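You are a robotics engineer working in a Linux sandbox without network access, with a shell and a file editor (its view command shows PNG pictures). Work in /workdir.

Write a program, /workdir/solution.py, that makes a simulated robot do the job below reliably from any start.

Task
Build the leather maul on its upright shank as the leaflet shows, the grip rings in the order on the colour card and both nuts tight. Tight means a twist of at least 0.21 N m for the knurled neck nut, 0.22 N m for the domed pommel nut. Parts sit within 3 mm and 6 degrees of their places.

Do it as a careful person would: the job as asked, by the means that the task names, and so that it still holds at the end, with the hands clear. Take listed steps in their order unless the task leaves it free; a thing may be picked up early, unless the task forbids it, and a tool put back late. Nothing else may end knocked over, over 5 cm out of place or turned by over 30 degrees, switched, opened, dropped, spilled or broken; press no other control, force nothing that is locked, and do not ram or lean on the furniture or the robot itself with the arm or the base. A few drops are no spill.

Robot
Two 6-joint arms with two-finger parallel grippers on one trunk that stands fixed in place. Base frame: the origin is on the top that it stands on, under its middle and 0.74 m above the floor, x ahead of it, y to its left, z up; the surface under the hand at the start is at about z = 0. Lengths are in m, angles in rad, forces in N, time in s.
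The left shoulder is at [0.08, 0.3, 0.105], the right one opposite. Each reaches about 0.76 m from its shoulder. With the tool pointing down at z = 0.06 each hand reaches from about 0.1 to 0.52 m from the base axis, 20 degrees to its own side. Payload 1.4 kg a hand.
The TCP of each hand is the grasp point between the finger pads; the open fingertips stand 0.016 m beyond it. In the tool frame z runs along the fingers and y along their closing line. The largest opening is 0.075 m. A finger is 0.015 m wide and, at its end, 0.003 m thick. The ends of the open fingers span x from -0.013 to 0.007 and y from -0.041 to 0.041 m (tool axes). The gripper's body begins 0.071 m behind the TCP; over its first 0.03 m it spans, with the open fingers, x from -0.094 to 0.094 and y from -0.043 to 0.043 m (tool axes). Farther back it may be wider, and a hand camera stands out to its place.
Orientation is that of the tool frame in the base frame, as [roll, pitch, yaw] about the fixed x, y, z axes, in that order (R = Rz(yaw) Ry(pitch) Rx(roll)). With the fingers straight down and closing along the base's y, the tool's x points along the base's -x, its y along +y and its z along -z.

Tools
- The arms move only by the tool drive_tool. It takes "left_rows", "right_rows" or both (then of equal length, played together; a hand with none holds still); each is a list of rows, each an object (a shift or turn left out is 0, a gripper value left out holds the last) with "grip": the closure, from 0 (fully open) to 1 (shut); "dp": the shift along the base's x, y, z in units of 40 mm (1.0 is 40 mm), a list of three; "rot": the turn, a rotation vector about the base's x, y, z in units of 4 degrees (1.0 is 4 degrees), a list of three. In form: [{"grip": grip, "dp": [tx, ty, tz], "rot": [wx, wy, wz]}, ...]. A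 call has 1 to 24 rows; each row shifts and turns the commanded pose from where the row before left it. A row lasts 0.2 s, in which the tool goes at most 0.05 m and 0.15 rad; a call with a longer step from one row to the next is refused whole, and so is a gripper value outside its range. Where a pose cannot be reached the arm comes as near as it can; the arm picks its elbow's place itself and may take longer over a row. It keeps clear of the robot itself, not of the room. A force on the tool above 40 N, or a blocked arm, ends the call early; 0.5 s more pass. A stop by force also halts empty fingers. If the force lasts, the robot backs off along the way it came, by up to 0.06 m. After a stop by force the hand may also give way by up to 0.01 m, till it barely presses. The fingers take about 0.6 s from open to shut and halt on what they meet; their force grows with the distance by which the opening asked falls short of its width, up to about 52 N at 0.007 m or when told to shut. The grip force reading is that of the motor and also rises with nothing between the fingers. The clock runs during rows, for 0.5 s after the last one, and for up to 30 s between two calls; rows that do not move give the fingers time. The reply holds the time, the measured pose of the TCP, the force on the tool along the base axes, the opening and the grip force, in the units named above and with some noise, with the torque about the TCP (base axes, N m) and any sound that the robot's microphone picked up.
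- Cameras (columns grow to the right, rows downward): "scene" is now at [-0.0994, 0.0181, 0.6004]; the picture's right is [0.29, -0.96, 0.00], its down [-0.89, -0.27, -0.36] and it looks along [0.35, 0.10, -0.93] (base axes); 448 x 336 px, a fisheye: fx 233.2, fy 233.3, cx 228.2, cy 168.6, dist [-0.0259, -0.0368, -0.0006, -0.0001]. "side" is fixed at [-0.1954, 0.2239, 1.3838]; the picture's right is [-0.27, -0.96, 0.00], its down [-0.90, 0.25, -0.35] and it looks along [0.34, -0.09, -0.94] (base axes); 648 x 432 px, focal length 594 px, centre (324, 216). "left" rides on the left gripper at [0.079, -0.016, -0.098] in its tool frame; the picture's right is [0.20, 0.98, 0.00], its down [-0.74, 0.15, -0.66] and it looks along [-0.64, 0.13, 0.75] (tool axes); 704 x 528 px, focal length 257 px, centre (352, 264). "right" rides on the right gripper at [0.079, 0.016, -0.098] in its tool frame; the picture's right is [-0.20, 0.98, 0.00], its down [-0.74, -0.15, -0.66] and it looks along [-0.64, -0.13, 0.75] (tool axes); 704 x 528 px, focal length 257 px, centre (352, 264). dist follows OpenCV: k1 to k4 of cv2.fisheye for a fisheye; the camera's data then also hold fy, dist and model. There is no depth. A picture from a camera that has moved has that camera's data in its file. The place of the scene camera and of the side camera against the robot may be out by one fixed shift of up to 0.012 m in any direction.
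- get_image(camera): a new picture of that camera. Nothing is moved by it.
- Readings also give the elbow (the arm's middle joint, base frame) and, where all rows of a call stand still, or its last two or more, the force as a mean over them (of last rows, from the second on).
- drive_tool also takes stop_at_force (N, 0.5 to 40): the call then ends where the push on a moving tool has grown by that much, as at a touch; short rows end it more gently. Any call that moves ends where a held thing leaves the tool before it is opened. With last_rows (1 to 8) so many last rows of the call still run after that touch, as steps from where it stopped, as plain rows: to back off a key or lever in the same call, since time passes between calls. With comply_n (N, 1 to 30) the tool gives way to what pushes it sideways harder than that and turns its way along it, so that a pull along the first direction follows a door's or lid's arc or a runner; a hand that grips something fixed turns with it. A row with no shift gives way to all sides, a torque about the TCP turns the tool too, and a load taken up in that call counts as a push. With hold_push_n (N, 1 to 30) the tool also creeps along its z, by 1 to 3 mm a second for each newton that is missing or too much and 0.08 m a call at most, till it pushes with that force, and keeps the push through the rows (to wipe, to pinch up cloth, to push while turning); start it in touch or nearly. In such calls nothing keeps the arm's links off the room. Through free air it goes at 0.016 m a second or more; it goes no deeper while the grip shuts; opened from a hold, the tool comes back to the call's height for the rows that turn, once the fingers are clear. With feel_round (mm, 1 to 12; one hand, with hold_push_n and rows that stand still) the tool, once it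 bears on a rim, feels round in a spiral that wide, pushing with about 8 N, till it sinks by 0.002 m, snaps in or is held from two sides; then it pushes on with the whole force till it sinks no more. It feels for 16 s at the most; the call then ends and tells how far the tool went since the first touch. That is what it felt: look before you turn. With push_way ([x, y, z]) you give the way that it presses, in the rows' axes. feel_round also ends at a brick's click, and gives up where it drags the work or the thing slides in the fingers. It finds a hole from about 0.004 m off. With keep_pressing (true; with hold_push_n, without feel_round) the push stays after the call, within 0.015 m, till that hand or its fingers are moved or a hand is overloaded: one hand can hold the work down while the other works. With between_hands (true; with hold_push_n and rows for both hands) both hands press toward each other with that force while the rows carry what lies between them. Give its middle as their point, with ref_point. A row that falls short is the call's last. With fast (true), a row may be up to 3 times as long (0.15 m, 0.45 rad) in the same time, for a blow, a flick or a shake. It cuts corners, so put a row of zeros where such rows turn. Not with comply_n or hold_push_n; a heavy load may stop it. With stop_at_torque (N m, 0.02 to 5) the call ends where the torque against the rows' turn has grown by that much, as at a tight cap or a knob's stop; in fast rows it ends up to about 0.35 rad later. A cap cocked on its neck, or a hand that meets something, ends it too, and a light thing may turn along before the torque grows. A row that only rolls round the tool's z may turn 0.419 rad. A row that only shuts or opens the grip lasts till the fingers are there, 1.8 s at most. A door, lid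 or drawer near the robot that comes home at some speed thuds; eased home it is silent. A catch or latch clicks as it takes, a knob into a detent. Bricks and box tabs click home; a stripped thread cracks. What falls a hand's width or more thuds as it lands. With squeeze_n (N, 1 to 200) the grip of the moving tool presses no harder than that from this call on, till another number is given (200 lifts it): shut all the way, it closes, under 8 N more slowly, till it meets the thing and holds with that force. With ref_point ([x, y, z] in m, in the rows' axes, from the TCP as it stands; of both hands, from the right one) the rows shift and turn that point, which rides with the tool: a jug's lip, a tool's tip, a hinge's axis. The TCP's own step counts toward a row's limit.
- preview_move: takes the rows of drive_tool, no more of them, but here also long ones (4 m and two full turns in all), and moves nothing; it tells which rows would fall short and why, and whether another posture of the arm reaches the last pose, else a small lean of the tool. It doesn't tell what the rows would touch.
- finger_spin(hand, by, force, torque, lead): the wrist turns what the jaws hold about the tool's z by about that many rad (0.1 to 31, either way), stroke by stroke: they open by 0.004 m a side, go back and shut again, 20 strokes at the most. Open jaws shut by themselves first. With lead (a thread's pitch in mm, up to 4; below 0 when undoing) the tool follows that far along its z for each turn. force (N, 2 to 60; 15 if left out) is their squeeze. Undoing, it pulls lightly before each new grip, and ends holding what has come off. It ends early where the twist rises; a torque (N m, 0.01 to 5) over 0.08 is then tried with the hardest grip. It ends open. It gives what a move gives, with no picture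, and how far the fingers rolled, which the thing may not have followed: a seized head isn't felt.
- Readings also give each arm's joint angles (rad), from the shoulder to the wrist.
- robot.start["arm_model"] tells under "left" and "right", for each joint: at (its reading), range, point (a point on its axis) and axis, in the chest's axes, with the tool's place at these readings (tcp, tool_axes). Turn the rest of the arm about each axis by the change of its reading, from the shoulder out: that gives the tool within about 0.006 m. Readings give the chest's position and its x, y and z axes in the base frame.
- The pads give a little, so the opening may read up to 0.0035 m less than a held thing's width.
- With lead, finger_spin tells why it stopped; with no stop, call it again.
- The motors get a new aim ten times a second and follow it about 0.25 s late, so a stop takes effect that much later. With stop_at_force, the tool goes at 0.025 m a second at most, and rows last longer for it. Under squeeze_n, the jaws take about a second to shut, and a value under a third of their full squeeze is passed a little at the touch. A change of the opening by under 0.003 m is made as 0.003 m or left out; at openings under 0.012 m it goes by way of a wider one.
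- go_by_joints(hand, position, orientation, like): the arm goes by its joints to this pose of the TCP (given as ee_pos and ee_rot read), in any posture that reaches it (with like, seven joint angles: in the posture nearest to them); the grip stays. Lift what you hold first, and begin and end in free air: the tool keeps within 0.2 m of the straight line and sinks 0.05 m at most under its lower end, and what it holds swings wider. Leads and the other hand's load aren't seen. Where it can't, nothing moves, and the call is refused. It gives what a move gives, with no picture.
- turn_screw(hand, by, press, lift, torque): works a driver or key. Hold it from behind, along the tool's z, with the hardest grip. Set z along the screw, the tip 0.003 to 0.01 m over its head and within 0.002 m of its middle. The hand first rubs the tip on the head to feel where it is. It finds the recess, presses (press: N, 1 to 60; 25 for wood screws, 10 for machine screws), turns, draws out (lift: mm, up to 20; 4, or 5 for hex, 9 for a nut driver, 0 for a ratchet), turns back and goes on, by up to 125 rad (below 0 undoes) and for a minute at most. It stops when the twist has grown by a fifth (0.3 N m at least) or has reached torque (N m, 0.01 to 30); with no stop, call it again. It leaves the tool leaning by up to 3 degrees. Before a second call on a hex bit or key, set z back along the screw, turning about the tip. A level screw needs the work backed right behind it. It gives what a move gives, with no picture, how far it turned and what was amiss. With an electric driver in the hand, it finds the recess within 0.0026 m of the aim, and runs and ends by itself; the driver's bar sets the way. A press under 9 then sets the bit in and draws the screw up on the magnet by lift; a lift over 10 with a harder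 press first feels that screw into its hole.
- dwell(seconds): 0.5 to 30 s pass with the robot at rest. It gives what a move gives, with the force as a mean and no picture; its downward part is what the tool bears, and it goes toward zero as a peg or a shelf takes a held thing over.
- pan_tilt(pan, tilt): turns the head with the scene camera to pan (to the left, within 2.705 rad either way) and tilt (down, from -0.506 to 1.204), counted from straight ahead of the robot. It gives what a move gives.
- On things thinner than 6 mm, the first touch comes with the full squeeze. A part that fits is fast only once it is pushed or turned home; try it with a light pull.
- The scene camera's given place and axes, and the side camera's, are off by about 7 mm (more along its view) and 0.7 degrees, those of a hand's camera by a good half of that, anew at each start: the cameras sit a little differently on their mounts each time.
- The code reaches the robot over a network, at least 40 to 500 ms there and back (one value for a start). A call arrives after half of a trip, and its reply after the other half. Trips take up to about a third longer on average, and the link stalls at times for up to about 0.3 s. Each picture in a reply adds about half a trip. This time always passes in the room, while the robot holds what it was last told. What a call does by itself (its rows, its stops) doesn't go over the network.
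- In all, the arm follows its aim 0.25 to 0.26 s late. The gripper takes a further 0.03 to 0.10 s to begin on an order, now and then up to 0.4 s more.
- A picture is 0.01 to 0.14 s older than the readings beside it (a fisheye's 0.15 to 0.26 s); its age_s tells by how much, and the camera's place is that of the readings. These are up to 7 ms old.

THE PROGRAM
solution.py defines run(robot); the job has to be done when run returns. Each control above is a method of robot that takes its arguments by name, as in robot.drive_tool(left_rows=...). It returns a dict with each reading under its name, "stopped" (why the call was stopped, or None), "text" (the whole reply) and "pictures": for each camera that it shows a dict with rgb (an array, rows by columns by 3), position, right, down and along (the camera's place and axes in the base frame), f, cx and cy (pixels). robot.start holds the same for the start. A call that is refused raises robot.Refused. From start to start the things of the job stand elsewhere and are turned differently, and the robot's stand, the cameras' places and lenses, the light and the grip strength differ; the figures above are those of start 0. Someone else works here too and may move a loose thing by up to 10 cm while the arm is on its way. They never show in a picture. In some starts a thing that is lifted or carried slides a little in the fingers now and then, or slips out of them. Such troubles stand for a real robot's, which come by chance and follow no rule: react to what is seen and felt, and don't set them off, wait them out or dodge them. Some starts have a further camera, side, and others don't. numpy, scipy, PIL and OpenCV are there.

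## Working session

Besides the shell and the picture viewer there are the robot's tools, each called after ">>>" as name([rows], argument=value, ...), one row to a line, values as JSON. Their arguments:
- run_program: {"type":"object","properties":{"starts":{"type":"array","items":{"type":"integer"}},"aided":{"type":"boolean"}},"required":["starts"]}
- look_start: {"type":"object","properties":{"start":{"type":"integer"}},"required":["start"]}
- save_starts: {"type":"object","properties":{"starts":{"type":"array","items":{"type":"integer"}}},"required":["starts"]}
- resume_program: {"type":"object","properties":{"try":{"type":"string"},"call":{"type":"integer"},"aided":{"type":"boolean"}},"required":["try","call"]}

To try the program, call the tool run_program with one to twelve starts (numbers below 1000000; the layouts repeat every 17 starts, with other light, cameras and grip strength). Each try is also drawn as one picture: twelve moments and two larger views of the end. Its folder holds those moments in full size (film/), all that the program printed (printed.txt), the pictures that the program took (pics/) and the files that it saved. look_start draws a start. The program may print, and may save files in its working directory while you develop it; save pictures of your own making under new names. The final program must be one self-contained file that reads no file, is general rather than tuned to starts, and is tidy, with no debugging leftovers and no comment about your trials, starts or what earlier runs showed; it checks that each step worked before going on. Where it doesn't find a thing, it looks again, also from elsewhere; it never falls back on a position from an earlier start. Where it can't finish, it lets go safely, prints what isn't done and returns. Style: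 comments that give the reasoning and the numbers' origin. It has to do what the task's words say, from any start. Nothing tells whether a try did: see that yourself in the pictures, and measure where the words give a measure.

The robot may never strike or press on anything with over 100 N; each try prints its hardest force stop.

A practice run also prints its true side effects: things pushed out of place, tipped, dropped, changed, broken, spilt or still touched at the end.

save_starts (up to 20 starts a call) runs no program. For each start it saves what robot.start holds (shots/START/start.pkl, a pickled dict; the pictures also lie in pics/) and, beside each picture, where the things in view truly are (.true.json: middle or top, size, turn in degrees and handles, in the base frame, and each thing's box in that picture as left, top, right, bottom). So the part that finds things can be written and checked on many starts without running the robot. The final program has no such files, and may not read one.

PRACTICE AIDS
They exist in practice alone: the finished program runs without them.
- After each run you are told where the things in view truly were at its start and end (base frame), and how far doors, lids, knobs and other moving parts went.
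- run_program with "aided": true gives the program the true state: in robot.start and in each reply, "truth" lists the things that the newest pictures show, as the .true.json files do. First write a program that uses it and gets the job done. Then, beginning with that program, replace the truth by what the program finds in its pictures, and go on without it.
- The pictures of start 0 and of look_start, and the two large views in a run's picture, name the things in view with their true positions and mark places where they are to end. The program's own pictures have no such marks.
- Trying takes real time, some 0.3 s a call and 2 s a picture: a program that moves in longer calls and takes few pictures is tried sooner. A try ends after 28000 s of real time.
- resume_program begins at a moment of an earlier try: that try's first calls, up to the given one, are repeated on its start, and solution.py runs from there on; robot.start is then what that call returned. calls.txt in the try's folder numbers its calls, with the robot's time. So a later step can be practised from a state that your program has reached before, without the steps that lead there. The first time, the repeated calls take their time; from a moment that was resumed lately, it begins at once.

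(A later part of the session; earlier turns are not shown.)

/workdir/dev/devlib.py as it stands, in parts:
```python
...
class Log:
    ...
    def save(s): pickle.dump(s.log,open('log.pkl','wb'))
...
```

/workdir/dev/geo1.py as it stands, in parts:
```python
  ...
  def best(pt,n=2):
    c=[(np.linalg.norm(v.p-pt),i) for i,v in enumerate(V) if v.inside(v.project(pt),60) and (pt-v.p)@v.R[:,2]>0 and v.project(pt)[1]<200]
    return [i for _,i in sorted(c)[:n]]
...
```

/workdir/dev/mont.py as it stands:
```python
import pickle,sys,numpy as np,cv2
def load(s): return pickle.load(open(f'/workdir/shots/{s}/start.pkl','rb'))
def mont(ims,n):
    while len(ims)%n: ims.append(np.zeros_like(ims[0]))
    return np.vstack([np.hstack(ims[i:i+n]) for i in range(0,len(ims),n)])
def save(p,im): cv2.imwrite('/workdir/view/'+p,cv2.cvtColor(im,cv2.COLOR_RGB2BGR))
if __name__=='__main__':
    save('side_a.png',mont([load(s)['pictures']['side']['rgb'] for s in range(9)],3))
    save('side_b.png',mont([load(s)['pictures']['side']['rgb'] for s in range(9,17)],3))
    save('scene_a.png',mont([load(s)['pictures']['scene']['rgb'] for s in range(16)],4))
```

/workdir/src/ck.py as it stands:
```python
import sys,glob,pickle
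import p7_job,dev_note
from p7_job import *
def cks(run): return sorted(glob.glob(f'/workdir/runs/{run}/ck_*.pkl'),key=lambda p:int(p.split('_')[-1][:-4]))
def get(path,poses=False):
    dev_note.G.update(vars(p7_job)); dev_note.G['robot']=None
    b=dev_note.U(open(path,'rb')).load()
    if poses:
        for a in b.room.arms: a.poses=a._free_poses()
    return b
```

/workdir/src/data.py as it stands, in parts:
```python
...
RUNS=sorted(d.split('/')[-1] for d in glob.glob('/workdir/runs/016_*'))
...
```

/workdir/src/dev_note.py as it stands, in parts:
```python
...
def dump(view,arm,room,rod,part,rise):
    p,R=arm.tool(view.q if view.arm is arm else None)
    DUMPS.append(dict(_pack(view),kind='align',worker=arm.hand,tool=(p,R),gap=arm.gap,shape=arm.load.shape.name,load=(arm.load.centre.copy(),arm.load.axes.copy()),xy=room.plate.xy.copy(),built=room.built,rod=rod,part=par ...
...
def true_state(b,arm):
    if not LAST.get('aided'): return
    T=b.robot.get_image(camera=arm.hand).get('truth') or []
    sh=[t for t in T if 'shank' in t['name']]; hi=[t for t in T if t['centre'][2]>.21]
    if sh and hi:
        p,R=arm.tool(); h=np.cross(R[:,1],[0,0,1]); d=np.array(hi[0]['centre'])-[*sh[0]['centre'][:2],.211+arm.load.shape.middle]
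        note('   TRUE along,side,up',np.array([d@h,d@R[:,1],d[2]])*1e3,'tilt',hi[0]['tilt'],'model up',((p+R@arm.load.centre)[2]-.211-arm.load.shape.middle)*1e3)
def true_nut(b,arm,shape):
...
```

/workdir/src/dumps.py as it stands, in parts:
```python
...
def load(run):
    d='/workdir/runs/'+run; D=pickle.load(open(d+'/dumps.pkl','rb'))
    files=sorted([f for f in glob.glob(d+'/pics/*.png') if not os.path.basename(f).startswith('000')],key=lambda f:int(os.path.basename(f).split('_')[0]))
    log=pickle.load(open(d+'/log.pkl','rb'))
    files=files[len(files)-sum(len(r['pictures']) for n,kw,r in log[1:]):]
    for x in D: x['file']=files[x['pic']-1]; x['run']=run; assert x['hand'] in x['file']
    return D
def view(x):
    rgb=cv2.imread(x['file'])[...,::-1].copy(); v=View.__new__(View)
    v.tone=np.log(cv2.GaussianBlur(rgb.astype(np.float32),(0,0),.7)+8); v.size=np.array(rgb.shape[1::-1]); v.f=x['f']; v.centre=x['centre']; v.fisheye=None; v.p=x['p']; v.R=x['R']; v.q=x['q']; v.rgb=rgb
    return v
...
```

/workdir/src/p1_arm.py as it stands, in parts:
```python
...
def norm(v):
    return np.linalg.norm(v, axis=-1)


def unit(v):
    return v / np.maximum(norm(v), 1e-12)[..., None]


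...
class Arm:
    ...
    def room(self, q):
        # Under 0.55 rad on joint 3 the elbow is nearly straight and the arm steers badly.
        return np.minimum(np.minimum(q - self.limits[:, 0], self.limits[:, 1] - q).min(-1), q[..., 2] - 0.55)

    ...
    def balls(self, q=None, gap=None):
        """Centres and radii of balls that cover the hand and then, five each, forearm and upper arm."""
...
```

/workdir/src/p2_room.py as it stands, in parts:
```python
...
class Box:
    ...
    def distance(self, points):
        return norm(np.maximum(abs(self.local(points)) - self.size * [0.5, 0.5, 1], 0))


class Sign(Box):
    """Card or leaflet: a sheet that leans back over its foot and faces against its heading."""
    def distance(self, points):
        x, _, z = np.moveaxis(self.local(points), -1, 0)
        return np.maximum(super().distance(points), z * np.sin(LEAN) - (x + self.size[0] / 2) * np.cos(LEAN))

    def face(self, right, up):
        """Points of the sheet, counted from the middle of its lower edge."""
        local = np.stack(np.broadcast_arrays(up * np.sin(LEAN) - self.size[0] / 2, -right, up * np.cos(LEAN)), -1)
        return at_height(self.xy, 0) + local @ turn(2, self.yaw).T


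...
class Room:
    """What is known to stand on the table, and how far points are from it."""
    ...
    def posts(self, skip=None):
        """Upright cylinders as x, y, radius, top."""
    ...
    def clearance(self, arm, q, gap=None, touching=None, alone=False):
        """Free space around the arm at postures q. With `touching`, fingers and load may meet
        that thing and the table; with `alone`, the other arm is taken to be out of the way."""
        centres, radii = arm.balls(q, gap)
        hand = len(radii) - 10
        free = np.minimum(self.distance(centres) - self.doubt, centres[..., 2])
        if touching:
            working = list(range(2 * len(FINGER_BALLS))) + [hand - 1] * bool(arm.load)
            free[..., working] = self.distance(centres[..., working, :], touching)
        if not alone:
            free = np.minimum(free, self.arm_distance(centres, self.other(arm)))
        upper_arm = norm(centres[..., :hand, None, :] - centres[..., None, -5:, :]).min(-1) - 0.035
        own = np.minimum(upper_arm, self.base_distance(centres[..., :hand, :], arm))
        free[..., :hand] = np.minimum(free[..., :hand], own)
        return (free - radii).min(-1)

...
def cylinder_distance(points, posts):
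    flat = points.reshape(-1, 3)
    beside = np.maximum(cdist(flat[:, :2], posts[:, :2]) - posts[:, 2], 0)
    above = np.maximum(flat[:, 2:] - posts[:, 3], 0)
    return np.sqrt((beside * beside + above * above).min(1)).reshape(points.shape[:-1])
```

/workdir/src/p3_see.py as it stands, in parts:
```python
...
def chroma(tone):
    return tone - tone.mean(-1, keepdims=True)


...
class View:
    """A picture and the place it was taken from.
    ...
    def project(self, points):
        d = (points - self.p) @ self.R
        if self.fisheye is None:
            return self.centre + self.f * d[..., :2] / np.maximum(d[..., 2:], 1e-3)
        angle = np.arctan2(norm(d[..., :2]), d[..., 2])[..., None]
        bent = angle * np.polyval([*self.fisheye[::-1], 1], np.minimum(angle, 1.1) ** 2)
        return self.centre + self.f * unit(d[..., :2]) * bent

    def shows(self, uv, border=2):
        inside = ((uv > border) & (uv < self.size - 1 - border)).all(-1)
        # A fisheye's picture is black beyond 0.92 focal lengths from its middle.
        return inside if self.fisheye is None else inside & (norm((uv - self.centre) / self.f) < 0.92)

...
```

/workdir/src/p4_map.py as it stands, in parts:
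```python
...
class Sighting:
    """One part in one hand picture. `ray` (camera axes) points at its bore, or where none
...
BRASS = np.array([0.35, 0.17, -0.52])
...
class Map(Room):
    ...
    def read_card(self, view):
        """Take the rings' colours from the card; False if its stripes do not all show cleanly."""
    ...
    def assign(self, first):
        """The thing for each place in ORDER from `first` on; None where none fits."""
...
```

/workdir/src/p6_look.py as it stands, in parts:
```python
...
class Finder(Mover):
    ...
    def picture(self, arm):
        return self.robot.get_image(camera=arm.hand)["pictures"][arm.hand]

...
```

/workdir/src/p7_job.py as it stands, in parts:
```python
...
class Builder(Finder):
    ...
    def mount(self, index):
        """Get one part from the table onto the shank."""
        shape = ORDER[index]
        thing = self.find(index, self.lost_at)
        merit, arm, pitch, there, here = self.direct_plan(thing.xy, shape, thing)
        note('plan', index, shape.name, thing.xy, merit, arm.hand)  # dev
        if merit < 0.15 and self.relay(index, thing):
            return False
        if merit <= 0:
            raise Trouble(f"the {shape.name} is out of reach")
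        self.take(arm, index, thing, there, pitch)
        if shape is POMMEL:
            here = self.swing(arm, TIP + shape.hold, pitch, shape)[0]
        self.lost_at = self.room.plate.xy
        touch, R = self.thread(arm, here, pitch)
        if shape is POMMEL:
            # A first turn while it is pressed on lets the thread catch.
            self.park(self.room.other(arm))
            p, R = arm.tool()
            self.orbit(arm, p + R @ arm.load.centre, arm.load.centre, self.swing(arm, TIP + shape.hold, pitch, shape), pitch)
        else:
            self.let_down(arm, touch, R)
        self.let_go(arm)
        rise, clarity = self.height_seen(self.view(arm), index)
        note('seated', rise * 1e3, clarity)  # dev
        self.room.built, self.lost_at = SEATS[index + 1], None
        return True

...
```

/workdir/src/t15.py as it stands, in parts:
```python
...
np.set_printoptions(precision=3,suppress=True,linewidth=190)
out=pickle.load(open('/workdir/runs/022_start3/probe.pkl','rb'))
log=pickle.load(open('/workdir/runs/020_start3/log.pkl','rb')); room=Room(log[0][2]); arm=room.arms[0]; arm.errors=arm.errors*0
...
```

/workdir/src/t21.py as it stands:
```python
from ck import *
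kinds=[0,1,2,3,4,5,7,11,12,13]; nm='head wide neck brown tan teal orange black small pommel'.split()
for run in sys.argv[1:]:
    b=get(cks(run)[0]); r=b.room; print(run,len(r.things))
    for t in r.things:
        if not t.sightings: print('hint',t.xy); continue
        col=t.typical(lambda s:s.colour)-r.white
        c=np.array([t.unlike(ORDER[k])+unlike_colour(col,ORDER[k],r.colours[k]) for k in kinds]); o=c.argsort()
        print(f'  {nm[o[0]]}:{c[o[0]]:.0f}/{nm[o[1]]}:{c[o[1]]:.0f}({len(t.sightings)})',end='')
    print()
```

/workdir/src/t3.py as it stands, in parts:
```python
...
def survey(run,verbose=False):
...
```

```bash
cd /workdir/src; export OMP_NUM_THREADS=1; cat > t22.py <<'E'
import pickle,re
from p7_job import *
np.set_printoptions(precision=3,suppress=True,linewidth=190)
log=pickle.load(open('/workdir/runs/021_start19/log.pkl','rb'))
for n,kw,r in log:
    if 'out of reach' in r.get('text',''): print({k:v for k,v in r.items() if not k.startswith(('left_','right_','chest')) and k!='text'}); break
st=pickle.load(open('/workdir/shots/3/start.pkl','rb')); room=Room(st)
for a in room.arms: a.errors=a.errors*0
arm=room.arms[0]
out=pickle.load(open('/workdir/runs/022_start3/probe.pkl','rb'))
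out=[(q,t) for q,t in out if 'other arm' not in t and 'joint' not in t.split('no clear')[0] or 'short' not in t]
Q=np.array([q for q,t in out]); B=np.array(["body" in t and 'row 4' in t for q,t in out]); print(len(Q),B.sum())
FOOT=np.array([[0,0,.045,.06],[0,0,.106,.06],[0,.069,.03,.047],[0,-.069,.03,.047],[0,.035,.03,.047],[0,-.035,.03,.047]])
c,ra=arm.balls(Q,.075); c=c[:,:17]; ra=ra[:17]
def rep(nm,d):
    print(nm,' '.join(f'{lo:.3f}:{B[(d>=lo)&(d<lo+.005)].sum()}/{((d>=lo)&(d<lo+.005)).sum()}' for lo in np.arange(-.02,.06,.005)))
G=np.vstack([FOOT+[*a.foot,0] for a in room.arms])
df=((cdist(c.reshape(-1,3),G[:,:3])-G[:,3]).min(1).reshape(len(Q),-1)-ra).min(1)
dm=(cylinder_distance(c,room.posts())-ra).min(1)
rep('foot',np.where(dm>.05,df,1)); rep('mast',np.where(df>.03,dm,1))
for r,h in((.06,.16),(.07,.16),(.065,.15)):
  boxes=[Box(a.foot[:2],0,(.08,.22,.065)) for a in room.arms]
  d=(np.minimum(cylinder_distance(c,np.array([[*a.foot[:2],r,h] for a in room.arms])),np.min([b.distance(c) for b in boxes],0))-ra).min(1)
  rep('cyl+box',np.where(dm>.05,d,1))
print(arm.foot)
E
python3 t22.py
```

```text
{'stopped': None, 'clock': 119.3, 'left hand out of reach, approached as far as the arm can': 'row 7 (row 7: the arm would meet the other arm; short by 0.013 m and 0.035 rad)', "left joints allow a turn about the tool's z of": [2.094, 0.0], 'head pan, tilt': [0.0, 0.998], 'truth': [{'name': 'maul head', 'centre': [0.235, 0.136, 0.054], 'size': [0.056, 0.056, 0.06], 'yaw': 41.0, 'tilt': 3, 'foot_top_z': [0.022, 0.086]}, {'name': 'wide brass washer', 'centre': [0.166, 0.026, 0.004], 'size': [0.046, 0.046, 0.008], 'yaw': -8.0, 'tilt': 0, 'foot_top_z': [0.0, 0.008]}, {'name': 'leather grip ring', 'centre': [0.232, -0.024, 0.005], 'size': [0.032, 0.032, 0.01], 'yaw': 77.0, 'tilt':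 0, 'foot_top_z': [0.0, 0.01]}, {'name': 'leather grip ring', 'centre': [0.133, 0.24, 0.005], 'size': [0.032, 0.032, 0.01], 'yaw': 98.0, 'tilt': 0, 'foot_top_z': [0.0, 0.01]}, {'name': 'leather grip ring', 'centre': [0.191, -0.181, 0.005], 'size': [0.032, 0.032, 0.01], 'yaw': 82.0, 'tilt': 0, 'foot_top_z': [0.0, 0.01]}, {'name': 'leather grip ring', 'centre': [0.331, 0.36, 0.005], 'size': [0.032, 0.032, 0.01], 'yaw': 130.0, 'tilt': 0, 'foot_top_z': [0.0, 0.01]}, {'name': 'leather grip ring', 'centre': [0.249, 0.231, 0.005], 'size': [0.032, 0.032, 0.01], 'yaw': 44.0, 'tilt': 0, 'foot_top_z': [0.0, 0.01]}, {'name': 'leather grip ring', 'centre': [0.306, -0.204, 0.005], 'size': [0.032, 0.032, 0.01], 'yaw': -89.0, 'tilt': 0, 'foot_top_z': [0.0, 0.01]}, {'name': 'leather grip ring', 'centre': [0.34, -0.13, 0.005], 'size': [0.032, 0.032, 0.01], 'yaw': -31.0, 'tilt': 0, 'foot_top_z': [0.0, 0.01]}, {'name': 'leather grip ring', 'centre': [0.401, -0.038, 0.005], 'size': [0.032, 0.032, 0.01], 'yaw': 154.0, 'tilt': 0, 'foot_top_z': [0.0, 0.01]}, {'name': 'leather grip ring', 'centre': [0.472, 0.051, 0.005], 'size': [0.032, 0.032, 0.01], 'yaw': 124.0, 'tilt': 0, 'foot_top_z': [0.0, 0.01]}, {'name': 'small brass washer', 'centre': [0.395, -0.321, 0.004], 'size': [0.032, 0.032, 0.008], 'yaw': 101.0, 'tilt': 0, 'foot_top_z': [0.0, 0.008]}, {'name': 'knurled neck nut', 'centre': [0.137, -0.085, 0.007], 'size': [0.033, 0.033, 0.014], 'yaw': -55.0, 'tilt': 0, 'foot_top_z': [0.0, 0.014]}, {'name': 'domed pommel nut', 'centre': [0.417, -0.109, 0.011], 'size': [0.036, 0.036, 0.022], 'yaw': -25.0, 'tilt': 0, 'foot_top_z': [0.0, 0.022]}, {'name': 'maul shank', 'centre': [0.33, 0.01, 0.11], 'size': [0.042, 0.048, 0.203], 'yaw': -90.0, 'tilt': 0, 'foot_top_z': [0.008, 0.211]}, {'name': 'colour card',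 'centre': [0.539, 0.269, 0.068], 'size': [0.2, 0.1, 0.135], 'yaw': -107.0, 'tilt': 0, 'foot_top_z': [0.0, 0.135]}], 'pictures': {}}
1088 291
foot -0.020:38/38 -0.015:38/43 -0.010:42/55 -0.005:36/55 0.000:14/42 0.005:3/43 0.010:1/44 0.015:0/29 0.020:0/33 0.025:0/38 0.030:0/41 0.035:0/35 0.040:0/34 0.045:0/30 0.050:0/24 0.055:0/38
mast -0.020:0/0 -0.015:0/0 -0.010:1/13 -0.005:5/15 0.000:1/23 0.005:0/13 0.010:0/11 0.015:0/13 0.020:0/21 0.025:0/20 0.030:0/22 0.035:0/11 0.040:0/12 0.045:0/11 0.050:0/15 0.055:0/17
cyl+box -0.020:75/76 -0.015:53/63 -0.010:55/82 -0.005:15/44 0.000:5/44 0.005:3/52 0.010:0/38 0.015:0/42 0.020:0/33 0.025:0/40 0.030:0/34 0.035:0/34 0.040:0/28 0.045:0/26 0.050:0/23 0.055:0/22
cyl+box -0.020:85/94 -0.015:43/67 -0.010:34/66 -0.005:7/46 0.000:2/39 0.005:0/44 0.010:0/38 0.015:0/34 0.020:0/38 0.025:0/46 0.030:0/35 0.035:0/28 0.040:0/29 0.045:0/27 0.050:0/16 0.055:0/16
cyl+box -0.020:76/79 -0.015:49/63 -0.010:45/75 -0.005:15/45 0.000:4/51 0.005:1/42 0.010:0/39 0.015:0/37 0.020:0/32 0.025:0/42 0.030:0/43 0.035:0/24 0.040:0/31 0.045:0/26 0.050:0/22 0.055:0/20
[0.06 0.3  0.  ]
```

```bash
cd /workdir/src; export OMP_NUM_THREADS=1; cat t13.py; cat data.py; python3 t21.py 020_start3 021_start0 021_start19 021_start21 2>&1 | tail -12
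```

```text
from data import *
from p4_map import *
import t3,dev_note
for run in RUNS:
    m=t3.survey(run); start,P,T=load(run); A={a.hand:a for a in m.arms}; t=[t for t in T if t['name']=='colour card']
    m.card=Sign(t[0]['centre'][:2],(t[0]['yaw']+90)*DEG,CARD_SIZE); best=[]
    for p in P[3:]:
        v=View(p,A[p['cam']],m.table_colour); uv=v.project(m.card.face(np.array([-.03,.05,-.03,.05]),np.array([.02,.02,.14,.14])))
        if v.shows(uv).all() and (m.card.face(0,.08)-v.p)@v.R[:,2]>.05: best.append((norm(uv[0]-uv[2]),v,p))
    dev_note.QUIET[0]=True
    for l,v,p in sorted(best,key=lambda b:-b[0])[:5]:
        ok=m.read_card(v); print('   ',round(l),dev_note.NOTES[-1][:(30 if not ok else 250)])
        if ok: break
    if m.colours:
        ch=m.assign(0); name={id(a):b['name'] for a,b in t3.OUT[run][1]}
        print('   ',m.costs.round(1),[SH.get(name.get(id(c))) is s for c,s in zip(ch,ORDER)].count(True),'white',m.white)
        print('   ',np.array([c.typical(lambda s:s.colour)-m.white for c in ch[3:12] if c]).round(2).tolist())
import sys,glob,pickle,time; sys.path[:0]=['/workdir/dev']
from p3_see import *
import pics
from mont import mont,save
np.set_printoptions(precision=2,suppress=True,linewidth=190)
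RUNS=sorted(d.split('/')[-1] for d in glob.glob('/workdir/runs/016_*'))
SH={'maul head':HEAD,'wide brass washer':WIDE_WASHER,'leather grip ring':RING,'small brass washer':SMALL_WASHER,'knurled neck nut':NECK_NUT,'domed pommel nut':POMMEL,'maul shank':None}
import os
def load(run):
    d='/workdir/runs/'+run; log=pickle.load(open(d+'/log.pkl','rb'))
    files=sorted([f for f in glob.glob(d+'/pics/*.png') if not os.path.basename(f).startswith('000')],key=lambda f:int(os.path.basename(f).split('_')[0]))
    files=files[len(files)-sum(len(r['pictures']) for n,kw,r in log[1:]):]
    out=[]; st=log[0][2]; T={}
    for n,kw,r in log:
        for t in r.get('truth') or []: T.setdefault((t['name'],tuple(t['centre'])),t)
    for n,kw,r in log[1:]:
        if 'left_ee_pos' in r: st=r
        for cam,p in r['pictures'].items():
            f=files.pop(0); assert cam in f
            out.append(dict(p,cam=cam,file=f,st=st,rgb=cv2.imread(f)[...,::-1].copy()))
    return log[0][2],out,list(T.values())
def bright(im): return (255*(im/255.)**.7).astype(np.uint8)
Traceback (most recent call last):
  File "/workdir/src/t21.py", line 4, in <module>
    b=get(cks(run)[0]); r=b.room; print(run,len(r.things))
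          ~~~~~~~~^^^
IndexError: list index out of range
```

```bash
cd /workdir/src; export OMP_NUM_THREADS=1; python3 t21.py 021_start0 021_start19 021_start21 2>&1 | tail -12; cat t3.py; cat > t23.py <<'E'
# cache per-sighting colour features with true labels from the 016 surveys
from data import *
from p4_map import *
import t3,dev_note,p4_map
dev_note.QUIET[0]=True
OUT={}
old=Sighting.__init__
def init(s,view,shape,centre,fit):
    old(s,view,shape,centre,fit)
    if s.shape is not HEAD:
        c=view.project(centre); k=max(int(view.f[0]*.035/norm(centre-view.p)),8)
        s.patch=cv2.resize(cv2.getRectSubPix(view.tone,(2*k,2*k),tuple(map(float,c))),(48,48)) if 0 else None
        s.raw=(view.key,centre-view.p,view.p.copy(),view.R.copy())
Sighting.__init__=init
oldv=View.__init__
def vinit(s,picture,*a,**k):
    oldv(s,picture,*a,**k); s.key=picture.get('file')
View.__init__=vinit
for run in RUNS:
    m=t3.survey(run); start,P,T=load(run); A={a.hand:a for a in m.arms}; t=[t for t in T if t['name']=='colour card']
    m.card=Sign(t[0]['centre'][:2],(t[0]['yaw']+90)*DEG,CARD_SIZE); best=[]
    for p in P[3:]:
        v=View(p,A[p['cam']],m.table_colour); uv=v.project(m.card.face(np.array([-.03,.05,-.03,.05]),np.array([.02,.02,.14,.14])))
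        if v.shows(uv).all() and (m.card.face(0,.08)-v.p)@v.R[:,2]>.05: best.append((norm(uv[0]-uv[2]),v,p))
    for l,v,p in sorted(best,key=lambda b:-b[0])[:5]:
        if m.read_card(v): break
    if not m.colours: continue
    ch=m.assign(0); name={id(a):b['name'] for a,b in t3.OUT[run][1]}
    OUT[run]=dict(white=m.white,table=m.table_colour,colours=m.colours,cardhand=p['cam'],things=[(i,name.get(id(c)),[dict(colour=s.colour,range=s.range,hand=s.arm.hand,raw=getattr(s,'raw',None),radius=s.radius,bore=s.bore,fit=s.fit) for s in c.sightings]) for i,c in enumerate(ch) if c])
    print(run,m.costs.round(1),flush=True)
pickle.dump(OUT,open('/workdir/dev/colours.pkl','wb'))
E
time python3 t23.py 2>&1 | tail -30
```

```text
021_start0 14
  black:1/small:4(7)  neck:1/small:10(6)  pommel:1/small:5(5)  orange:2/brown:37(5)  brown:2/orange:3(5)  brown:3/orange:5(4)  teal:1/head:54(9)  small:2/tan:13(4)  teal:1/head:54(4)  tan:0/small:2(8)  tan:1/small:3(6)  orange:3/brown:3(10)  head:0/neck:28(3)  wide:1/pommel:21(2)
021_start19 14
  black:2/small:4(10)  neck:2/small:14(5)  brown:1/orange:4(8)  pommel:0/small:6(9)  orange:1/brown:27(4)  brown:1/orange:5(7)  brown:3/orange:5(5)  head:0/neck:25(5)  teal:1/head:54(4)  teal:3/head:55(10)  small:2/tan:11(4)  tan:0/small:1(5)  wide:0/pommel:23(6)  tan:1/small:2(9)
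021_start21 14
  pommel:1/small:6(4)  brown:2/orange:3(6)  small:1/tan:10(10)  teal:1/head:54(10)  teal:1/head:54(11)  tan:1/small:2(9)  neck:1/small:10(8)  brown:1/orange:3(11)  black:3/small:6(2)  head:1/neck:27(5)  wide:2/pommel:19(3)  brown:7/orange:7(6)  orange:3/brown:41(2)  tan:1/small:2(1)
from data import *
from p4_map import *
import copy
OUT={}
def survey(run,verbose=False):
    start,P,T=load(run); m=Map(start); A={a.hand:a for a in m.arms}; v=View(P[2]); m.table_colour=v.table_colour
    p,s=best_pose([v],plate_template(PLATE,.008),grid(np.arange(.12,.55,.008),np.arange(-.5,.51,.008),np.arange(-90,90,15)*DEG)); m.plate=Box(p[:2],p[2],PLATE)
    m.add_overview(v); n0=len(m.things); t=time.time(); ns=[]
    q0={a:a.q.copy() for a in m.arms}
    for p in P[3:]:
        for a in m.arms: a.read(p['st'])
        v=View(p,A[p['cam']],m.table_colour); nl=len(m.landmarks); seen=m.add_look(v); ns.append(f"{len(seen)}"+'+'*(len(m.landmarks)-nl))
    for a in m.arms: pp=[p for p in P if p['cam']==a.hand]; m.add_fingers(View(dict(pp[0],rgb=np.median([p['rgb'] for p in pp],0)),a,m.table_colour))
    TT=[t_ for t_ in T if t_['name'] in SH and 'shank' not in t_['name']]; X=np.array([t_['centre'][:2] for t_ in TT])
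    Y=np.array([t_.xy for t_ in m.things]); d=cdist(Y,X); j=d.argmin(1); ok=(d.min(1)<.035)&np.array([len(t_.sightings)>0 for t_ in m.things])
    e=Y[ok]-X[j[ok]]; c=X[j[ok]]-X[j[ok]].mean(0); em=e.mean(0); e=e-em; w=(c[:,0]*e[:,1]-c[:,1]*e[:,0]).sum()/(c**2).sum(); e-=w*c[:,::-1]*[-1,1]; sc=(c*e).sum()/(c**2).sum()
    offs=np.array([norm(s.xy-t_.xy) for t_ in m.landmarks for s in t_.sightings])*1e3
    print(run,'hints',n0,' '.join(ns),f'| {time.time()-t:.0f}s found {len(set(j[ok]))} of {len(m.things)} shift',em*1e3,f'turn {w/DEG:.1f} scale {sc*100:.2f}% rms {np.sqrt((e**2).mean())*1e3:.2f} mm {np.median(offs):.2f} {np.percentile(offs,95):.2f}',[len(f) for f in m.fingers.values()])
    print('    wrong',[(SH[TT[k]['name']].name,t_.shape.name,len(t_.sightings)) for t_,k,o in zip(m.things,j,ok) if o and SH[TT[k]['name']] is not t_.shape],'false',[(t_.xy.round(2).tolist(),len(t_.sightings)) for t_,o,dd in zip(m.things,ok,d.min(1)) if dd>.035])
    m2=copy.deepcopy(m)
    for t_,k,o in zip(m2.things,j,ok):
        if o: t_.anchor=X[k]; t_.doubt=.0004; t_.shape=SH[TT[k]['name']]
    m2.landmarks=[t_ for t_ in m2.landmarks if t_.doubt<.001]; m2.adjust(); m2.adjust()
    for a,b in zip(m.arms,m2.arms):
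        r=norm(Y[ok]-a.foot[:2]); u=(r>.22)&(r<.5); y=Y[ok][u]; dd=y-a.foot[:2]; q,_=a.solve(at_height(y,.015),aim(np.arctan2(dd[:,1],dd[:,0]),30*DEG+0*y[:,0])); er=(b.tool(q)[0]-at_height(X[j[ok]][u],.015))*1e3
        if verbose: print('    pick',er.mean(0),er.std(0),'start',(b.tool(q0[a])[0]-b.fk(q0[a])[0])*1e3,(a.tool(q0[a])[0]-a.fk(q0[a])[0]-[*em,0])*1e3,b.errors[12:14]/DEG)
    OUT[run]=(m,[(t_,TT[k]) for t_,k,o in zip(m.things,j,ok) if o],m2); return m
if __name__=='__main__':
    for run in RUNS: survey(run,True)
    pickle.dump(OUT,open('/tmp/maps.pkl','wb'))
    E=np.array([a.errors for o in OUT.values() for a in o[2].arms])*np.r_[[1/DEG]*9,[1e3]*3,[1/DEG]*2,[1e3]*3,[1/DEG]*3]; print(E.mean(0)); print(E.std(0))
016_start102 hints 12 4 7 8+ 5+ 10++++ 6+ 6 7 8 2 5+ 8 7 7 | 4s found 14 of 15 shift [-2.78 -1.92] turn -0.3 scale -0.21% rms 2.40 mm 0.30 2.53 [2, 2]
    wrong [('small washer', 'ring', 2), ('wide washer', 'neck nut', 2)] false [([0.48, 0.09], 0)]
016_start102 [0.1 7.9 2.2 3.9 1.1 0.8 1.1 1.9 1.7 0.3 0.7 7.  1.  0.8]
016_start103 hints 15 10 6 7 0 8 8+ 4 10 12 2 10 4 1 8 | 4s found 14 of 15 shift [-3.88 -0.16] turn 0.0 scale -0.05% rms 0.44 mm 0.51 2.86 [2, 2]
    wrong [('small washer', 'ring', 9)] false [([0.45, -0.0], 0)]
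016_start103 [0.7 0.3 3.9 0.6 0.3 0.6 1.6 3.1 0.8 1.  1.1 1.1 2.6 0.5]
016_start106 hints 12 11++ 4 9 2+ 0 9++ 4 9 11 8 5 4 6 5 | 4s found 14 of 14 shift [ 1.89 -3.89] turn -0.4 scale 0.87% rms 1.46 mm 0.43 2.20 [2, 2]
    wrong [('small washer', 'ring', 7)] false []
016_start106 [0.  0.4 2.2 2.3 1.1 4.4 0.6 2.3 1.4 2.9 0.5 6.4 4.7 4.8]
016_start107 hints 14 8 7 8 5 1 8 7 7 5 2 4 10 0 6 | 4s found 14 of 14 shift [-1.86 -3.74] turn 0.4 scale 0.15% rms 0.55 mm 0.50 1.60 [2, 2]
    wrong [('small washer', 'ring', 6)] false []
016_start107 [0.3 0.4 1.2 0.9 0.1 0.6 1.4 2.8 1.7 2.3 0.1 0.9 1.6 0.6]
016_start110 hints 14 5 8 8 5 5 4+ 4 7 6 4 8 3 1+ 9 | 4s found 14 of 16 shift [-0.61  7.04] turn 0.0 scale 0.51% rms 1.06 mm 0.40 1.57 [2, 2]
    wrong [('small washer', 'ring', 4)] false [([0.34, -0.63], 0), ([0.53, -0.7], 0)]
016_start110 [0.3 0.8 3.6 0.8 0.1 2.5 1.6 1.  1.1 0.9 0.2 2.3 1.1 0.8]
016_start112 hints 14 10 11 6 12 4 7 2 11 9 7 10 2 1 8 | 4s found 14 of 14 shift [ 5.34 -0.87] turn 0.4 scale 0.15% rms 0.48 mm 0.53 3.23 [2, 2]
    wrong [('small washer', 'ring', 8)] false []
016_start112 [1.1 1.6 1.8 2.  0.4 1.4 3.6 1.4 2.4 3.3 1.9 3.9 2.8 0.4]
016_start115 hints 13 4 8 8 5+ 8 6++ 7 10 6 2 3 7 1 5 | 4s found 14 of 15 shift [-9.08  4.35] turn 0.2 scale 0.26% rms 0.81 mm 0.49 2.19 [2, 2]
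    wrong [('small washer', 'ring', 2)] false [([0.35, -0.64], 0)]
016_start115 [0.  0.7 2.9 3.2 1.1 6.6 2.4 2.6 2.8 0.7 0.4 3.6 1.5 0.8]
016_start116 hints 12 9 3 11++ 5 4+ 8 5 9 6 5 8 7 11 3 | 4s found 14 of 14 shift [-2.16 -6.21] turn -0.1 scale 0.39% rms 0.69 mm 0.54 2.88 [2, 2]
    wrong [('small washer', 'ring', 6)] false []
016_start116 [0.2 0.2 1.1 1.2 0.1 0.3 1.2 1.1 0.2 0.3 0.  3.4 0.7 0.6]
016_start118 hints 14 8 5 6 7+ 8 7 2 6 6 12 4 4 7 1 | 4s found 14 of 15 shift [1.98 3.28] turn 0.3 scale -0.07% rms 1.48 mm 0.56 2.74 [2, 2]
    wrong [('neck nut', 'wide washer', 2), ('small washer', 'ring', 4)] false [([0.36, -0.68], 0)]
016_start118 [0.1 0.8 4.7 9.1 0.  5.8 6.6 2.2 3.9 2.9 0.2 0.9 2.4 0.4]
real	0m54.623s
user	0m54.268s
sys	0m1.694s
```

```bash
cd /workdir/src; export OMP_NUM_THREADS=1; cat > t24.py <<'E'
import pickle,cv2
from data import *
O=pickle.load(open('/workdir/dev/colours.pkl','rb'))
kind={1:'wide',2:'neck',3:'brown',6:'brown',8:'brown',4:'tan',10:'tan',5:'teal',9:'teal',7:'orange',11:'black',12:'small',13:'pommel'}
col={'wide':(255,220,0),'neck':(160,160,160),'brown':(120,60,20),'tan':(230,190,130),'teal':(0,150,150),'orange':(255,100,0),'black':(0,0,0),'small':(0,200,0),'pommel':(200,0,200)}
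e1=np.array([1,0,-1])/2**.5; e2=np.array([-1,2,-1])/6**.5
ims=[]
for run,o in O.items():
    A=np.full((330,330,3),255,np.uint8); B=A.copy()
    def f(c): return (int(110+140*(c@e1)),int(130-400*(c@e2))),(int(110+140*(c@e1)),int(60-110*c.mean()))
    for i,n,S in o['things']:
        if i==0: continue
        for s in S:
            a,b=f(s['colour']-o['white']); r=3 if s['range']<.25 else 1
            for I,p in((A,a),(B,b)): cv2.circle(I,p,r,col[kind[i]],-1 if s['hand']==o['cardhand'] else 1)
    for i in range(3,12):
        a,b=f(o['colours'][i]-[.45*-1]*3*np.ones(3))
        for I,p in((A,a),(B,b)): cv2.drawMarker(I,p,col[kind[i]],cv2.MARKER_CROSS,14,1)
    cv2.putText(A,run[-3:],(3,14),0,.5,(0,0,0),1); ims.append(np.vstack([A[:260],B[:300]]))
save('a.png',mont(ims,5))
E
python3 t24.py
```

```text
(no output)
```

View /workdir/view/a.png

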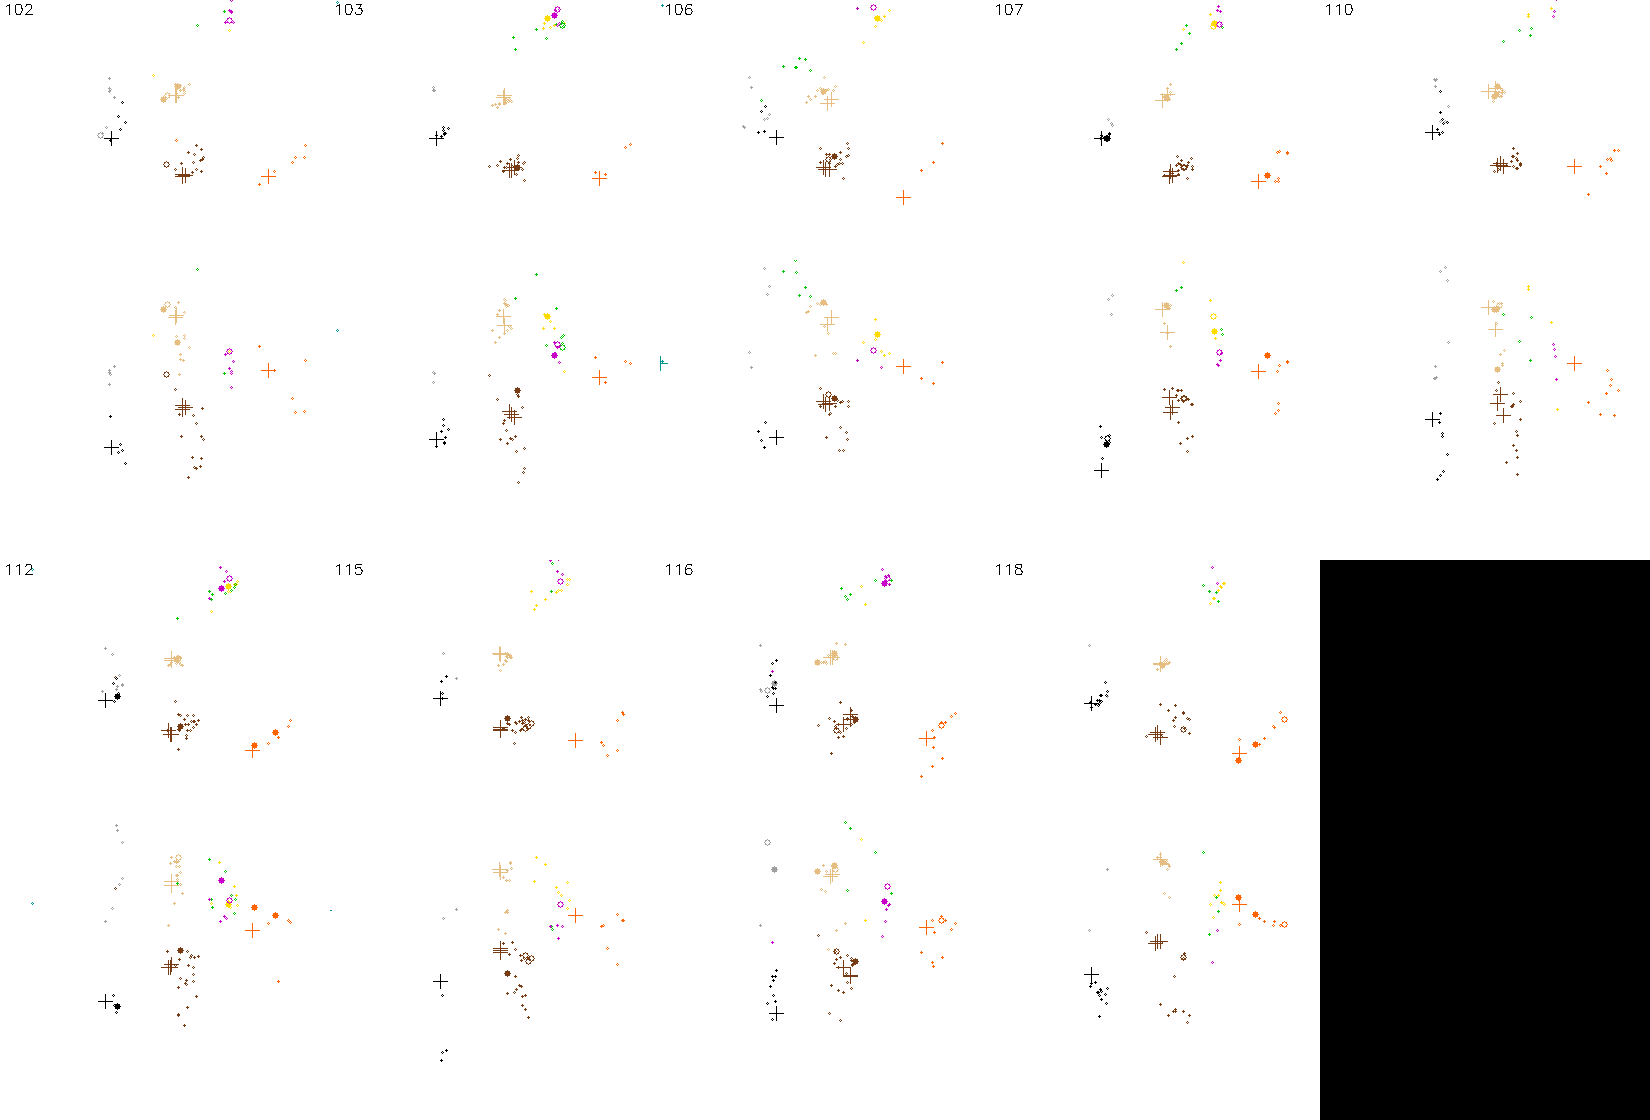

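```bash
cd /workdir/src; export OMP_NUM_THREADS=1; cat > t25.py <<'E'
import pickle
from data import *
from p4_map import *
O=pickle.load(open('/workdir/dev/colours.pkl','rb'))
kind={1:'brass',2:'neck',3:'brown',6:'brown',8:'brown',4:'tan',10:'tan',5:'teal',9:'teal',7:'orange',11:'black',12:'brass',13:'brass'}
rep={'brass':12,'neck':2,'brown':3,'tan':4,'teal':5,'orange':7,'black':11}
def new(colour,shape,wanted):
    strength=norm(chroma(wanted)); hue=unit(chroma(wanted)); seen=chroma(colour); along=seen@hue
    if shape is RING:
        return (norm(seen-along*hue)/(0.035+0.02*strength))**2+((along-1.13*strength)/(0.05+0.09*strength))**2+(((colour-wanted).mean()-0.4)/0.3)**2
    if shape is NECK_NUT: return (norm(seen)/.07)**2+(min(colour.mean()+.4,0)/.3)**2
    # paler only when brighter
    exp=strength*np.clip(1.1-0.9*max(colour.mean()-0.1,0),.3,1.1)
    return (norm(seen-along*hue)/0.04)**2+((along-exp)/.17)**2
for nm,f in(('old',unlike_colour),('new',new)):
  for mode in('median','single'):
    R={k:[] for k in rep}
    for run,o in O.items():
        for i,n,S in o['things']:
            if i==0: continue
            S=sorted(S,key=lambda s:s['range'])
            C=[np.median([s['colour'] for s in S[:5]],0)] if mode=='median' else [s['colour'] for s in S if s['range']<.35]
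            for c in C:
                cs={k:f(c-o['white'],ORDER[j],o['colours'][j]) for k,j in rep.items() if k!='neck' or kind[i] in('neck','black')}
                own=cs.pop(kind[i]); k=min(cs,key=cs.get); R[kind[i]].append((own,cs[k]-own,k))
    print(nm,mode)
    for k,v in R.items():
        a=np.array([x[:2] for x in v]); print(f'  {k:7s} own',np.percentile(a[:,0],[50,90,100]),'margin',np.percentile(a[:,1],[0,10,50]),v[a[:,1].argmin()][2],len(a))
B=np.array([s['colour']-o['white'] for o in O.values() for i,n,S in o['things'] if kind.get(i)=='brass' for s in S]); h=unit(BRASS)
for lo in np.arange(-.6,1,.2):
    b=B[(B.mean(1)>lo)&(B.mean(1)<lo+.2)]
    if len(b): print(f'{lo:.1f}',len(b),np.percentile(chroma(b)@h,[5,50,95]),chroma(b).mean(0))
E
python3 t25.py
```

```text
old median
  brass   own [0.51 0.88 3.21] margin [ 3.42  6.38 10.14] tan 27
  neck    own [0.66 2.5  3.21] margin [-0.89  0.61  3.35] brass 9
  brown   own [1.33 3.43 6.92] margin [-0.44  0.58  2.13] orange 27
  tan     own [0.22 0.4  1.06] margin [-0.15  0.38  1.11] brass 18
  teal    own [0.75 3.34 5.11] margin [69.96 76.62 83.85] orange 18
  orange  own [1.71 2.26 2.81] margin [11.94 15.25 26.9 ] brown 9
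  black   own [1.6  3.85 5.72] margin [-3.73 -3.26 -0.66] neck 9
old single
  brass   own [0.57 1.05 5.34] margin [ 1.47  8.56 11.31] black 84
  neck    own [1.28 5.32 7.77] margin [-0.89 -0.73  3.03] brass 26
  brown   own [0.83 2.97 9.58] margin [-6.59  0.39  2.74] brass 81
  tan     own [0.27 0.69 1.13] margin [-0.38  0.23  1.2 ] brass 64
  teal    own [0.64 2.27 4.92] margin [41.15 58.48 85.11] orange 60
  orange  own [1.8  3.76 8.47] margin [ 9.67 12.6  28.28] brown 28
  black   own [1.03 1.71 3.65] margin [-2.26 -1.31 -0.58] neck 22
new median
  brass   own [1.37 2.34 8.01] margin [ 4.15 10.42 21.21] tan 27
  neck    own [0.66 2.56 3.21] margin [ 3.67  5.91 10.06] brass 9
  brown   own [ 1.88  4.79 10.39] margin [ 9.81 11.45 16.65] orange 27
  tan     own [0.54 1.57 4.23] margin [1.06 2.1  4.41] brass 18
  teal    own [1.45 7.8  8.42] margin [279.38 297.42 328.63] orange 18
  orange  own [2.02 3.06 3.95] margin [35.95 45.1  67.43] brown 9
  black   own [2.21 6.33 8.13] margin [0.01 0.53 3.67] neck 9
new single
  brass   own [ 1.48  2.99 16.94] margin [-7.7  14.31 23.17] black 84
  neck    own [1.28 5.34 7.77] margin [0.4  2.52 8.88] brass 26
  brown   own [ 1.55  4.7  35.36] margin [-19.72  11.54  18.08] brass 81
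  tan     own [0.84 2.12 5.01] margin [0.3  2.13 4.58] brass 64
  teal    own [ 1.5   8.73 15.18] margin [187.08 242.67 324.44] orange 60
  orange  own [ 2.49  5.51 12.11] margin [27.4  33.7  70.29] brown 28
  black   own [1.75 3.12 6.85] margin [-1.28  1.57  3.62] neck 22
-0.6 19 [0.74 0.89 0.93] [ 0.45  0.23 -0.68]
-0.4 49 [0.73 0.89 0.94] [ 0.48  0.22 -0.69]
-0.2 39 [0.59 0.88 0.94] [ 0.46  0.2  -0.67]
0.0 13 [0.57 0.81 0.87] [ 0.42  0.21 -0.62]
0.2 11 [0.28 0.71 0.79] [ 0.3   0.19 -0.49]
0.4 10 [0.18 0.63 0.72] [ 0.25  0.18 -0.43]
0.6 4 [0.06 0.57 0.65] [ 0.2   0.17 -0.37]
```

```bash
cd /workdir/runs; for r in 020_start3 021_start0 021_start19 021_start21; do echo $r; grep -hE 'sunk|TRUE along|plan ' $r/notes.txt | sed -E 's/^\[[0-9]+s //; s/TRUE along,side,up/T/; s/plan ([0-9]+) .* (left|right)$/P\1 \2/; s/\] +/ /; s/(sunk [-0-9.]+).*\] (\[.*)/\1 \2/' | awk '{ if ($2 ~ /^P/) printf "\n"; printf "%s | ", $0 }' | cut -c1-260 | grep sunk; done
```

```text
020_start3
#46 P0 left | #72 T [-1.44  1.4   7.  ] tilt 0 model up 5.771 | #73 sunk 14.077 [ 1.4 -1.1 -1.3] | 
#82 P1 left | #104 T [ 0.   -0.02  7.  ] tilt 1 model up 5.85 | #105 sunk 15.841 [ 0.9 -1.  -1.5] | 
#110 P2 left | #135 T [ 3.55 -0.64  5.  ] tilt 0 model up 6.243 | #136 sunk 11.598 [ 0.6 -1.4 -1. ] | 
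#253 P3 left | #278 T [-0.7  -0.69  6.  ] tilt 1 model up 6.595 | #279 sunk 10.812 [ 0.6 -0.1  0.3] | 
#285 P4 right | #309 T [0.07 1.42 7.  ] tilt 1 model up 7.078 | #310 sunk 14.286 [-0.3  0.6  0.7] | 
#316 P5 left | #339 T [ 0.72 -0.68  5.  ] tilt 0 model up 6.037 | #340 sunk 12.305 [ 1.4 -0.9  0.7] | 
#346 P6 left | #374 T [ 0.72 -0.68  5.  ] tilt 1 model up 5.889 | #375 sunk 8.365 [-0.3 -0.4 -0.3] | 
#381 P7 left | #406 T [ 0.   -0.03  8.  ] tilt 0 model up 6.465 | #407 sunk 7.883 [ 0.  -0.2  1. ] | 
#412 P8 left | #433 T [-0.69 -0.73  6.  ] tilt 0 model up 6.19 | #434 sunk 10.786 [ 2.5 -2.8  1.4] | 
#439 P9 left | #464 T [-0.69 -0.71  7.  ] tilt 0 model up 6.598 | #465 sunk 10.784 [ 0.5 -0.7  0.6] | 
#470 P10 left | #491 T [0.   0.01 5.  ] tilt 0 model up 5.713 | #492 sunk 9.662 [ 0.1 -1.5  0.4] | 
#496 P11 left | #518 T [ 0.   -0.01  6.  ] tilt 0 model up 6.028 | #519 sunk 12.314 [ 1.1 -0.8  0.8] | 
#523 P12 left | #544 T [ 0.   -0.01  5.  ] tilt 0 model up 5.91 | #545 sunk 12.293 [ 0.7 -0.3  0.2] | 
#556 P13 right | #586 T [-0.13  0.99  4.  ] tilt 1 model up 5.274 | #587 sunk 3.448 [ 2.  -0.4  2.1] | 
021_start0
#47 P0 right | #72 T [-1.37  0.35  8.  ] tilt 1 model up 7.202 | #73 sunk 11.361 [ 0.8  0.6 -0.8] | 
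#83 P1 left | #106 T [-0.75  0.66  5.  ] tilt 2 model up 6.488 | #107 sunk 11.01 [-0.2  0.  -0.4] | 
#123 P2 left | #153 T [ 0.09 -1.44  5.  ] tilt 0 model up 6.039 | #154 sunk 11.297 [ 0.6 -0.4 -0.2] | 
#288 P3 right | #313 T [-0.51  0.86  6.  ] tilt 1 model up 6.391 | #314 sunk 11.191 [-0.3 -0.3 -0.2] | 
#319 P4 right | #342 T [-0.51  0.87  6.  ] tilt 0 model up 6.391 | #343 sunk 12.294 [0.6 0.  0.9] | 
#349 P5 right | #373 T [0.   0.01 6.  ] tilt 0 model up 6.01 | #374 sunk 11.545 [-1.2 -2.5 -2.3] | 
#380 P6 right | #400 T [-0.51  0.83  7.  ] tilt 0 model up 6.494 | #401 sunk 9.925 [ 0.2 -0.2 -0.1] | 
#407 P7 left | #427 T [ 0.   -0.01  6.  ] tilt 1 model up 6.514 | #428 sunk 12.271 [1.1 0.  0.4] | 
#433 P8 left | #461 T [ 0.82 -2.09  6.  ] tilt 0 model up 6.734 | #462 sunk 12.301 [ 0.2 -0.5  0.6] | 
021_start19
#47 P0 right | #70 T [-0.1  -1.41  4.  ] tilt 2 model up 6.053 | #71 sunk 12.025 [ 0.9  0.2 -1.5] | 
#80 P1 left | #104 T [-7.8   0.37  9.  ] tilt 0 model up 8.801 | #105 sunk 1.317 [-0.6  0.3  1.6] | #116 T [-5.65 -0.23  6.  ] tilt 5 model up 6.222 | #117 sunk 1.694 [-0.2  0.5  2. ] | #125 T [-5.65 -0.26  5.  ] tilt 8 model up 5.821 | #126 sunk 2.595 [ 0.6  
#169 P1 left | #188 T [-6.32 -1.    3.  ] tilt 5 model up 5.803 | #189 sunk 12.349 [ 0.9 -1.  -1.5] | 
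#195 P2 left | #223 T [0.67 0.74 5.  ] tilt 0 model up 5.238 | #224 sunk 13.439 [-0.8 -0.3 -0.4] | 
#310 P3 left | #353 sunk 13.302 [-1.  -0.2 -1.1] | 
#359 P4 right | #386 T [-0.77  7.15  5.  ] tilt 1 model up 5.482 | #387 sunk 0.078 [ 0.3 -0.3  3.8] | #394 T [-0.76  7.17  6.  ] tilt 0 model up 5.701 | #395 sunk 0.282 [-0.5 -0.8  2.9] | #410 T [0.77 0.65 8.  ] tilt 1 model up 7.656 | #411 sunk 10.63 [0.3 1.6
#417 P5 left | #441 T [-0.67 -0.74  5.  ] tilt 1 model up 4.828 | #442 sunk 11.182 [1.2 0.4 0.6] | 
#448 P6 right | #473 T [-0.54  2.18  6.  ] tilt 1 model up 5.635 | #474 sunk 14.656 [ 0.4  1.3 -0.1] | 
#479 P7 left | #507 T [-6.33 -0.97  6.  ] tilt 0 model up 5.623 | #508 sunk 0.731 [-0.2  1.1  4.5] | #516 T [-7.74 -1.05  6.  ] tilt 0 model up 5.721 | #517 sunk 0.729 [0.  1.  3.2] | #528 T [-4.24 -0.18  4.  ] tilt 1 model up 4.551 | #529 sunk 0.784 [-1.   0.
#565 P7 left | #589 T [-0.74  0.68  7.  ] tilt 0 model up 6.321 | #590 sunk 12.128 [ 1.2 -0.7  0.7] | 
#595 P8 left | #614 T [-6.33 -0.97  6.  ] tilt 179 model up 6.468 | #615 sunk 0.55 [1.  0.7 3.5] | #622 T [-7.   -1.73  6.  ] tilt 178 model up 6.559 | #623 sunk 0.453 [0.5 0.2 4.8] | #631 T [-4.92 -0.91  6.  ] tilt 178 model up 6.219 | #632 sunk 0.563 [-0.7  
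#668 P9 left | #695 T [-5.57 -1.7   7.  ] tilt 0 model up 6.796 | #696 sunk 0.345 [-0.7  0.4  4. ] | #706 T [-2.08 -0.81  5.  ] tilt 0 model up 5.613 | #707 sunk 13.443 [ 0.8 -0.8 -0.3] | 
021_start21
#55 P0 left | #77 T [-0.91 -1.06  6.  ] tilt 0 model up 6.009 | #78 sunk 13.632 [ 0.1 -0.2 -1.8] | 
#87 P1 left | #108 T [ 0.33 -0.95  6.  ] tilt 0 model up 6.381 | #109 sunk 12.171 [ 0.6  0.4 -0.7] | 
#115 P2 left | #142 T [ 0. -0.  6.] tilt 0 model up 6.222 | #143 sunk 13.641 [-0.1  0.1  0.5] | 
#260 P3 left | #286 T [0.   0.01 6.  ] tilt 0 model up 6.258 | #287 sunk 11.267 [ 0.5 -0.4  1.2] | 
#293 P4 left | #316 T [-0.94 -0.31  6.  ] tilt 0 model up 5.917 | #317 sunk 13.288 [ 0.1 -0.1  0.5] | 
#323 P5 left | #349 T [-0.62 -1.28  5.  ] tilt 0 model up 5.145 | #350 sunk 10.768 [1.1 0.  1.5] | 
#356 P6 left | #405 sunk 150.582 [ 0.  -0.7 -0.1] | 
#408 P7 left | #434 T [0.   0.01 7.  ] tilt 0 model up 6.201 | #435 sunk 12.093 [0.3 0.3 0.2] | 
#440 P8 left | #462 T [0.   0.04 7.  ] tilt 0 model up 6.185 | #463 sunk 12.806 [ 0.8 -0.5  0.1] | 
#468 P9 left | #493 T [-0.95 -0.33  6.  ] tilt 0 model up 5.914 | #494 sunk 12.27 [0.8 0.6 0.4] | 
#499 P10 left | #524 T [-1.27  0.62  6.  ] tilt 0 model up 5.551 | #525 sunk 10.408 [0.9 0.5 0.6] | 
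#529 P11 left | #545 T [ 0. -0.  7.] tilt 0 model up 6.066 | #546 sunk 12.546 [ 0.6 -0.2  1. ] | 
#550 P12 left | #579 T [-0.62 -1.28  5.  ] tilt 0 model up 5.236 | #580 sunk 9.868 [ 0.8 -0.2  0.6] | 
```

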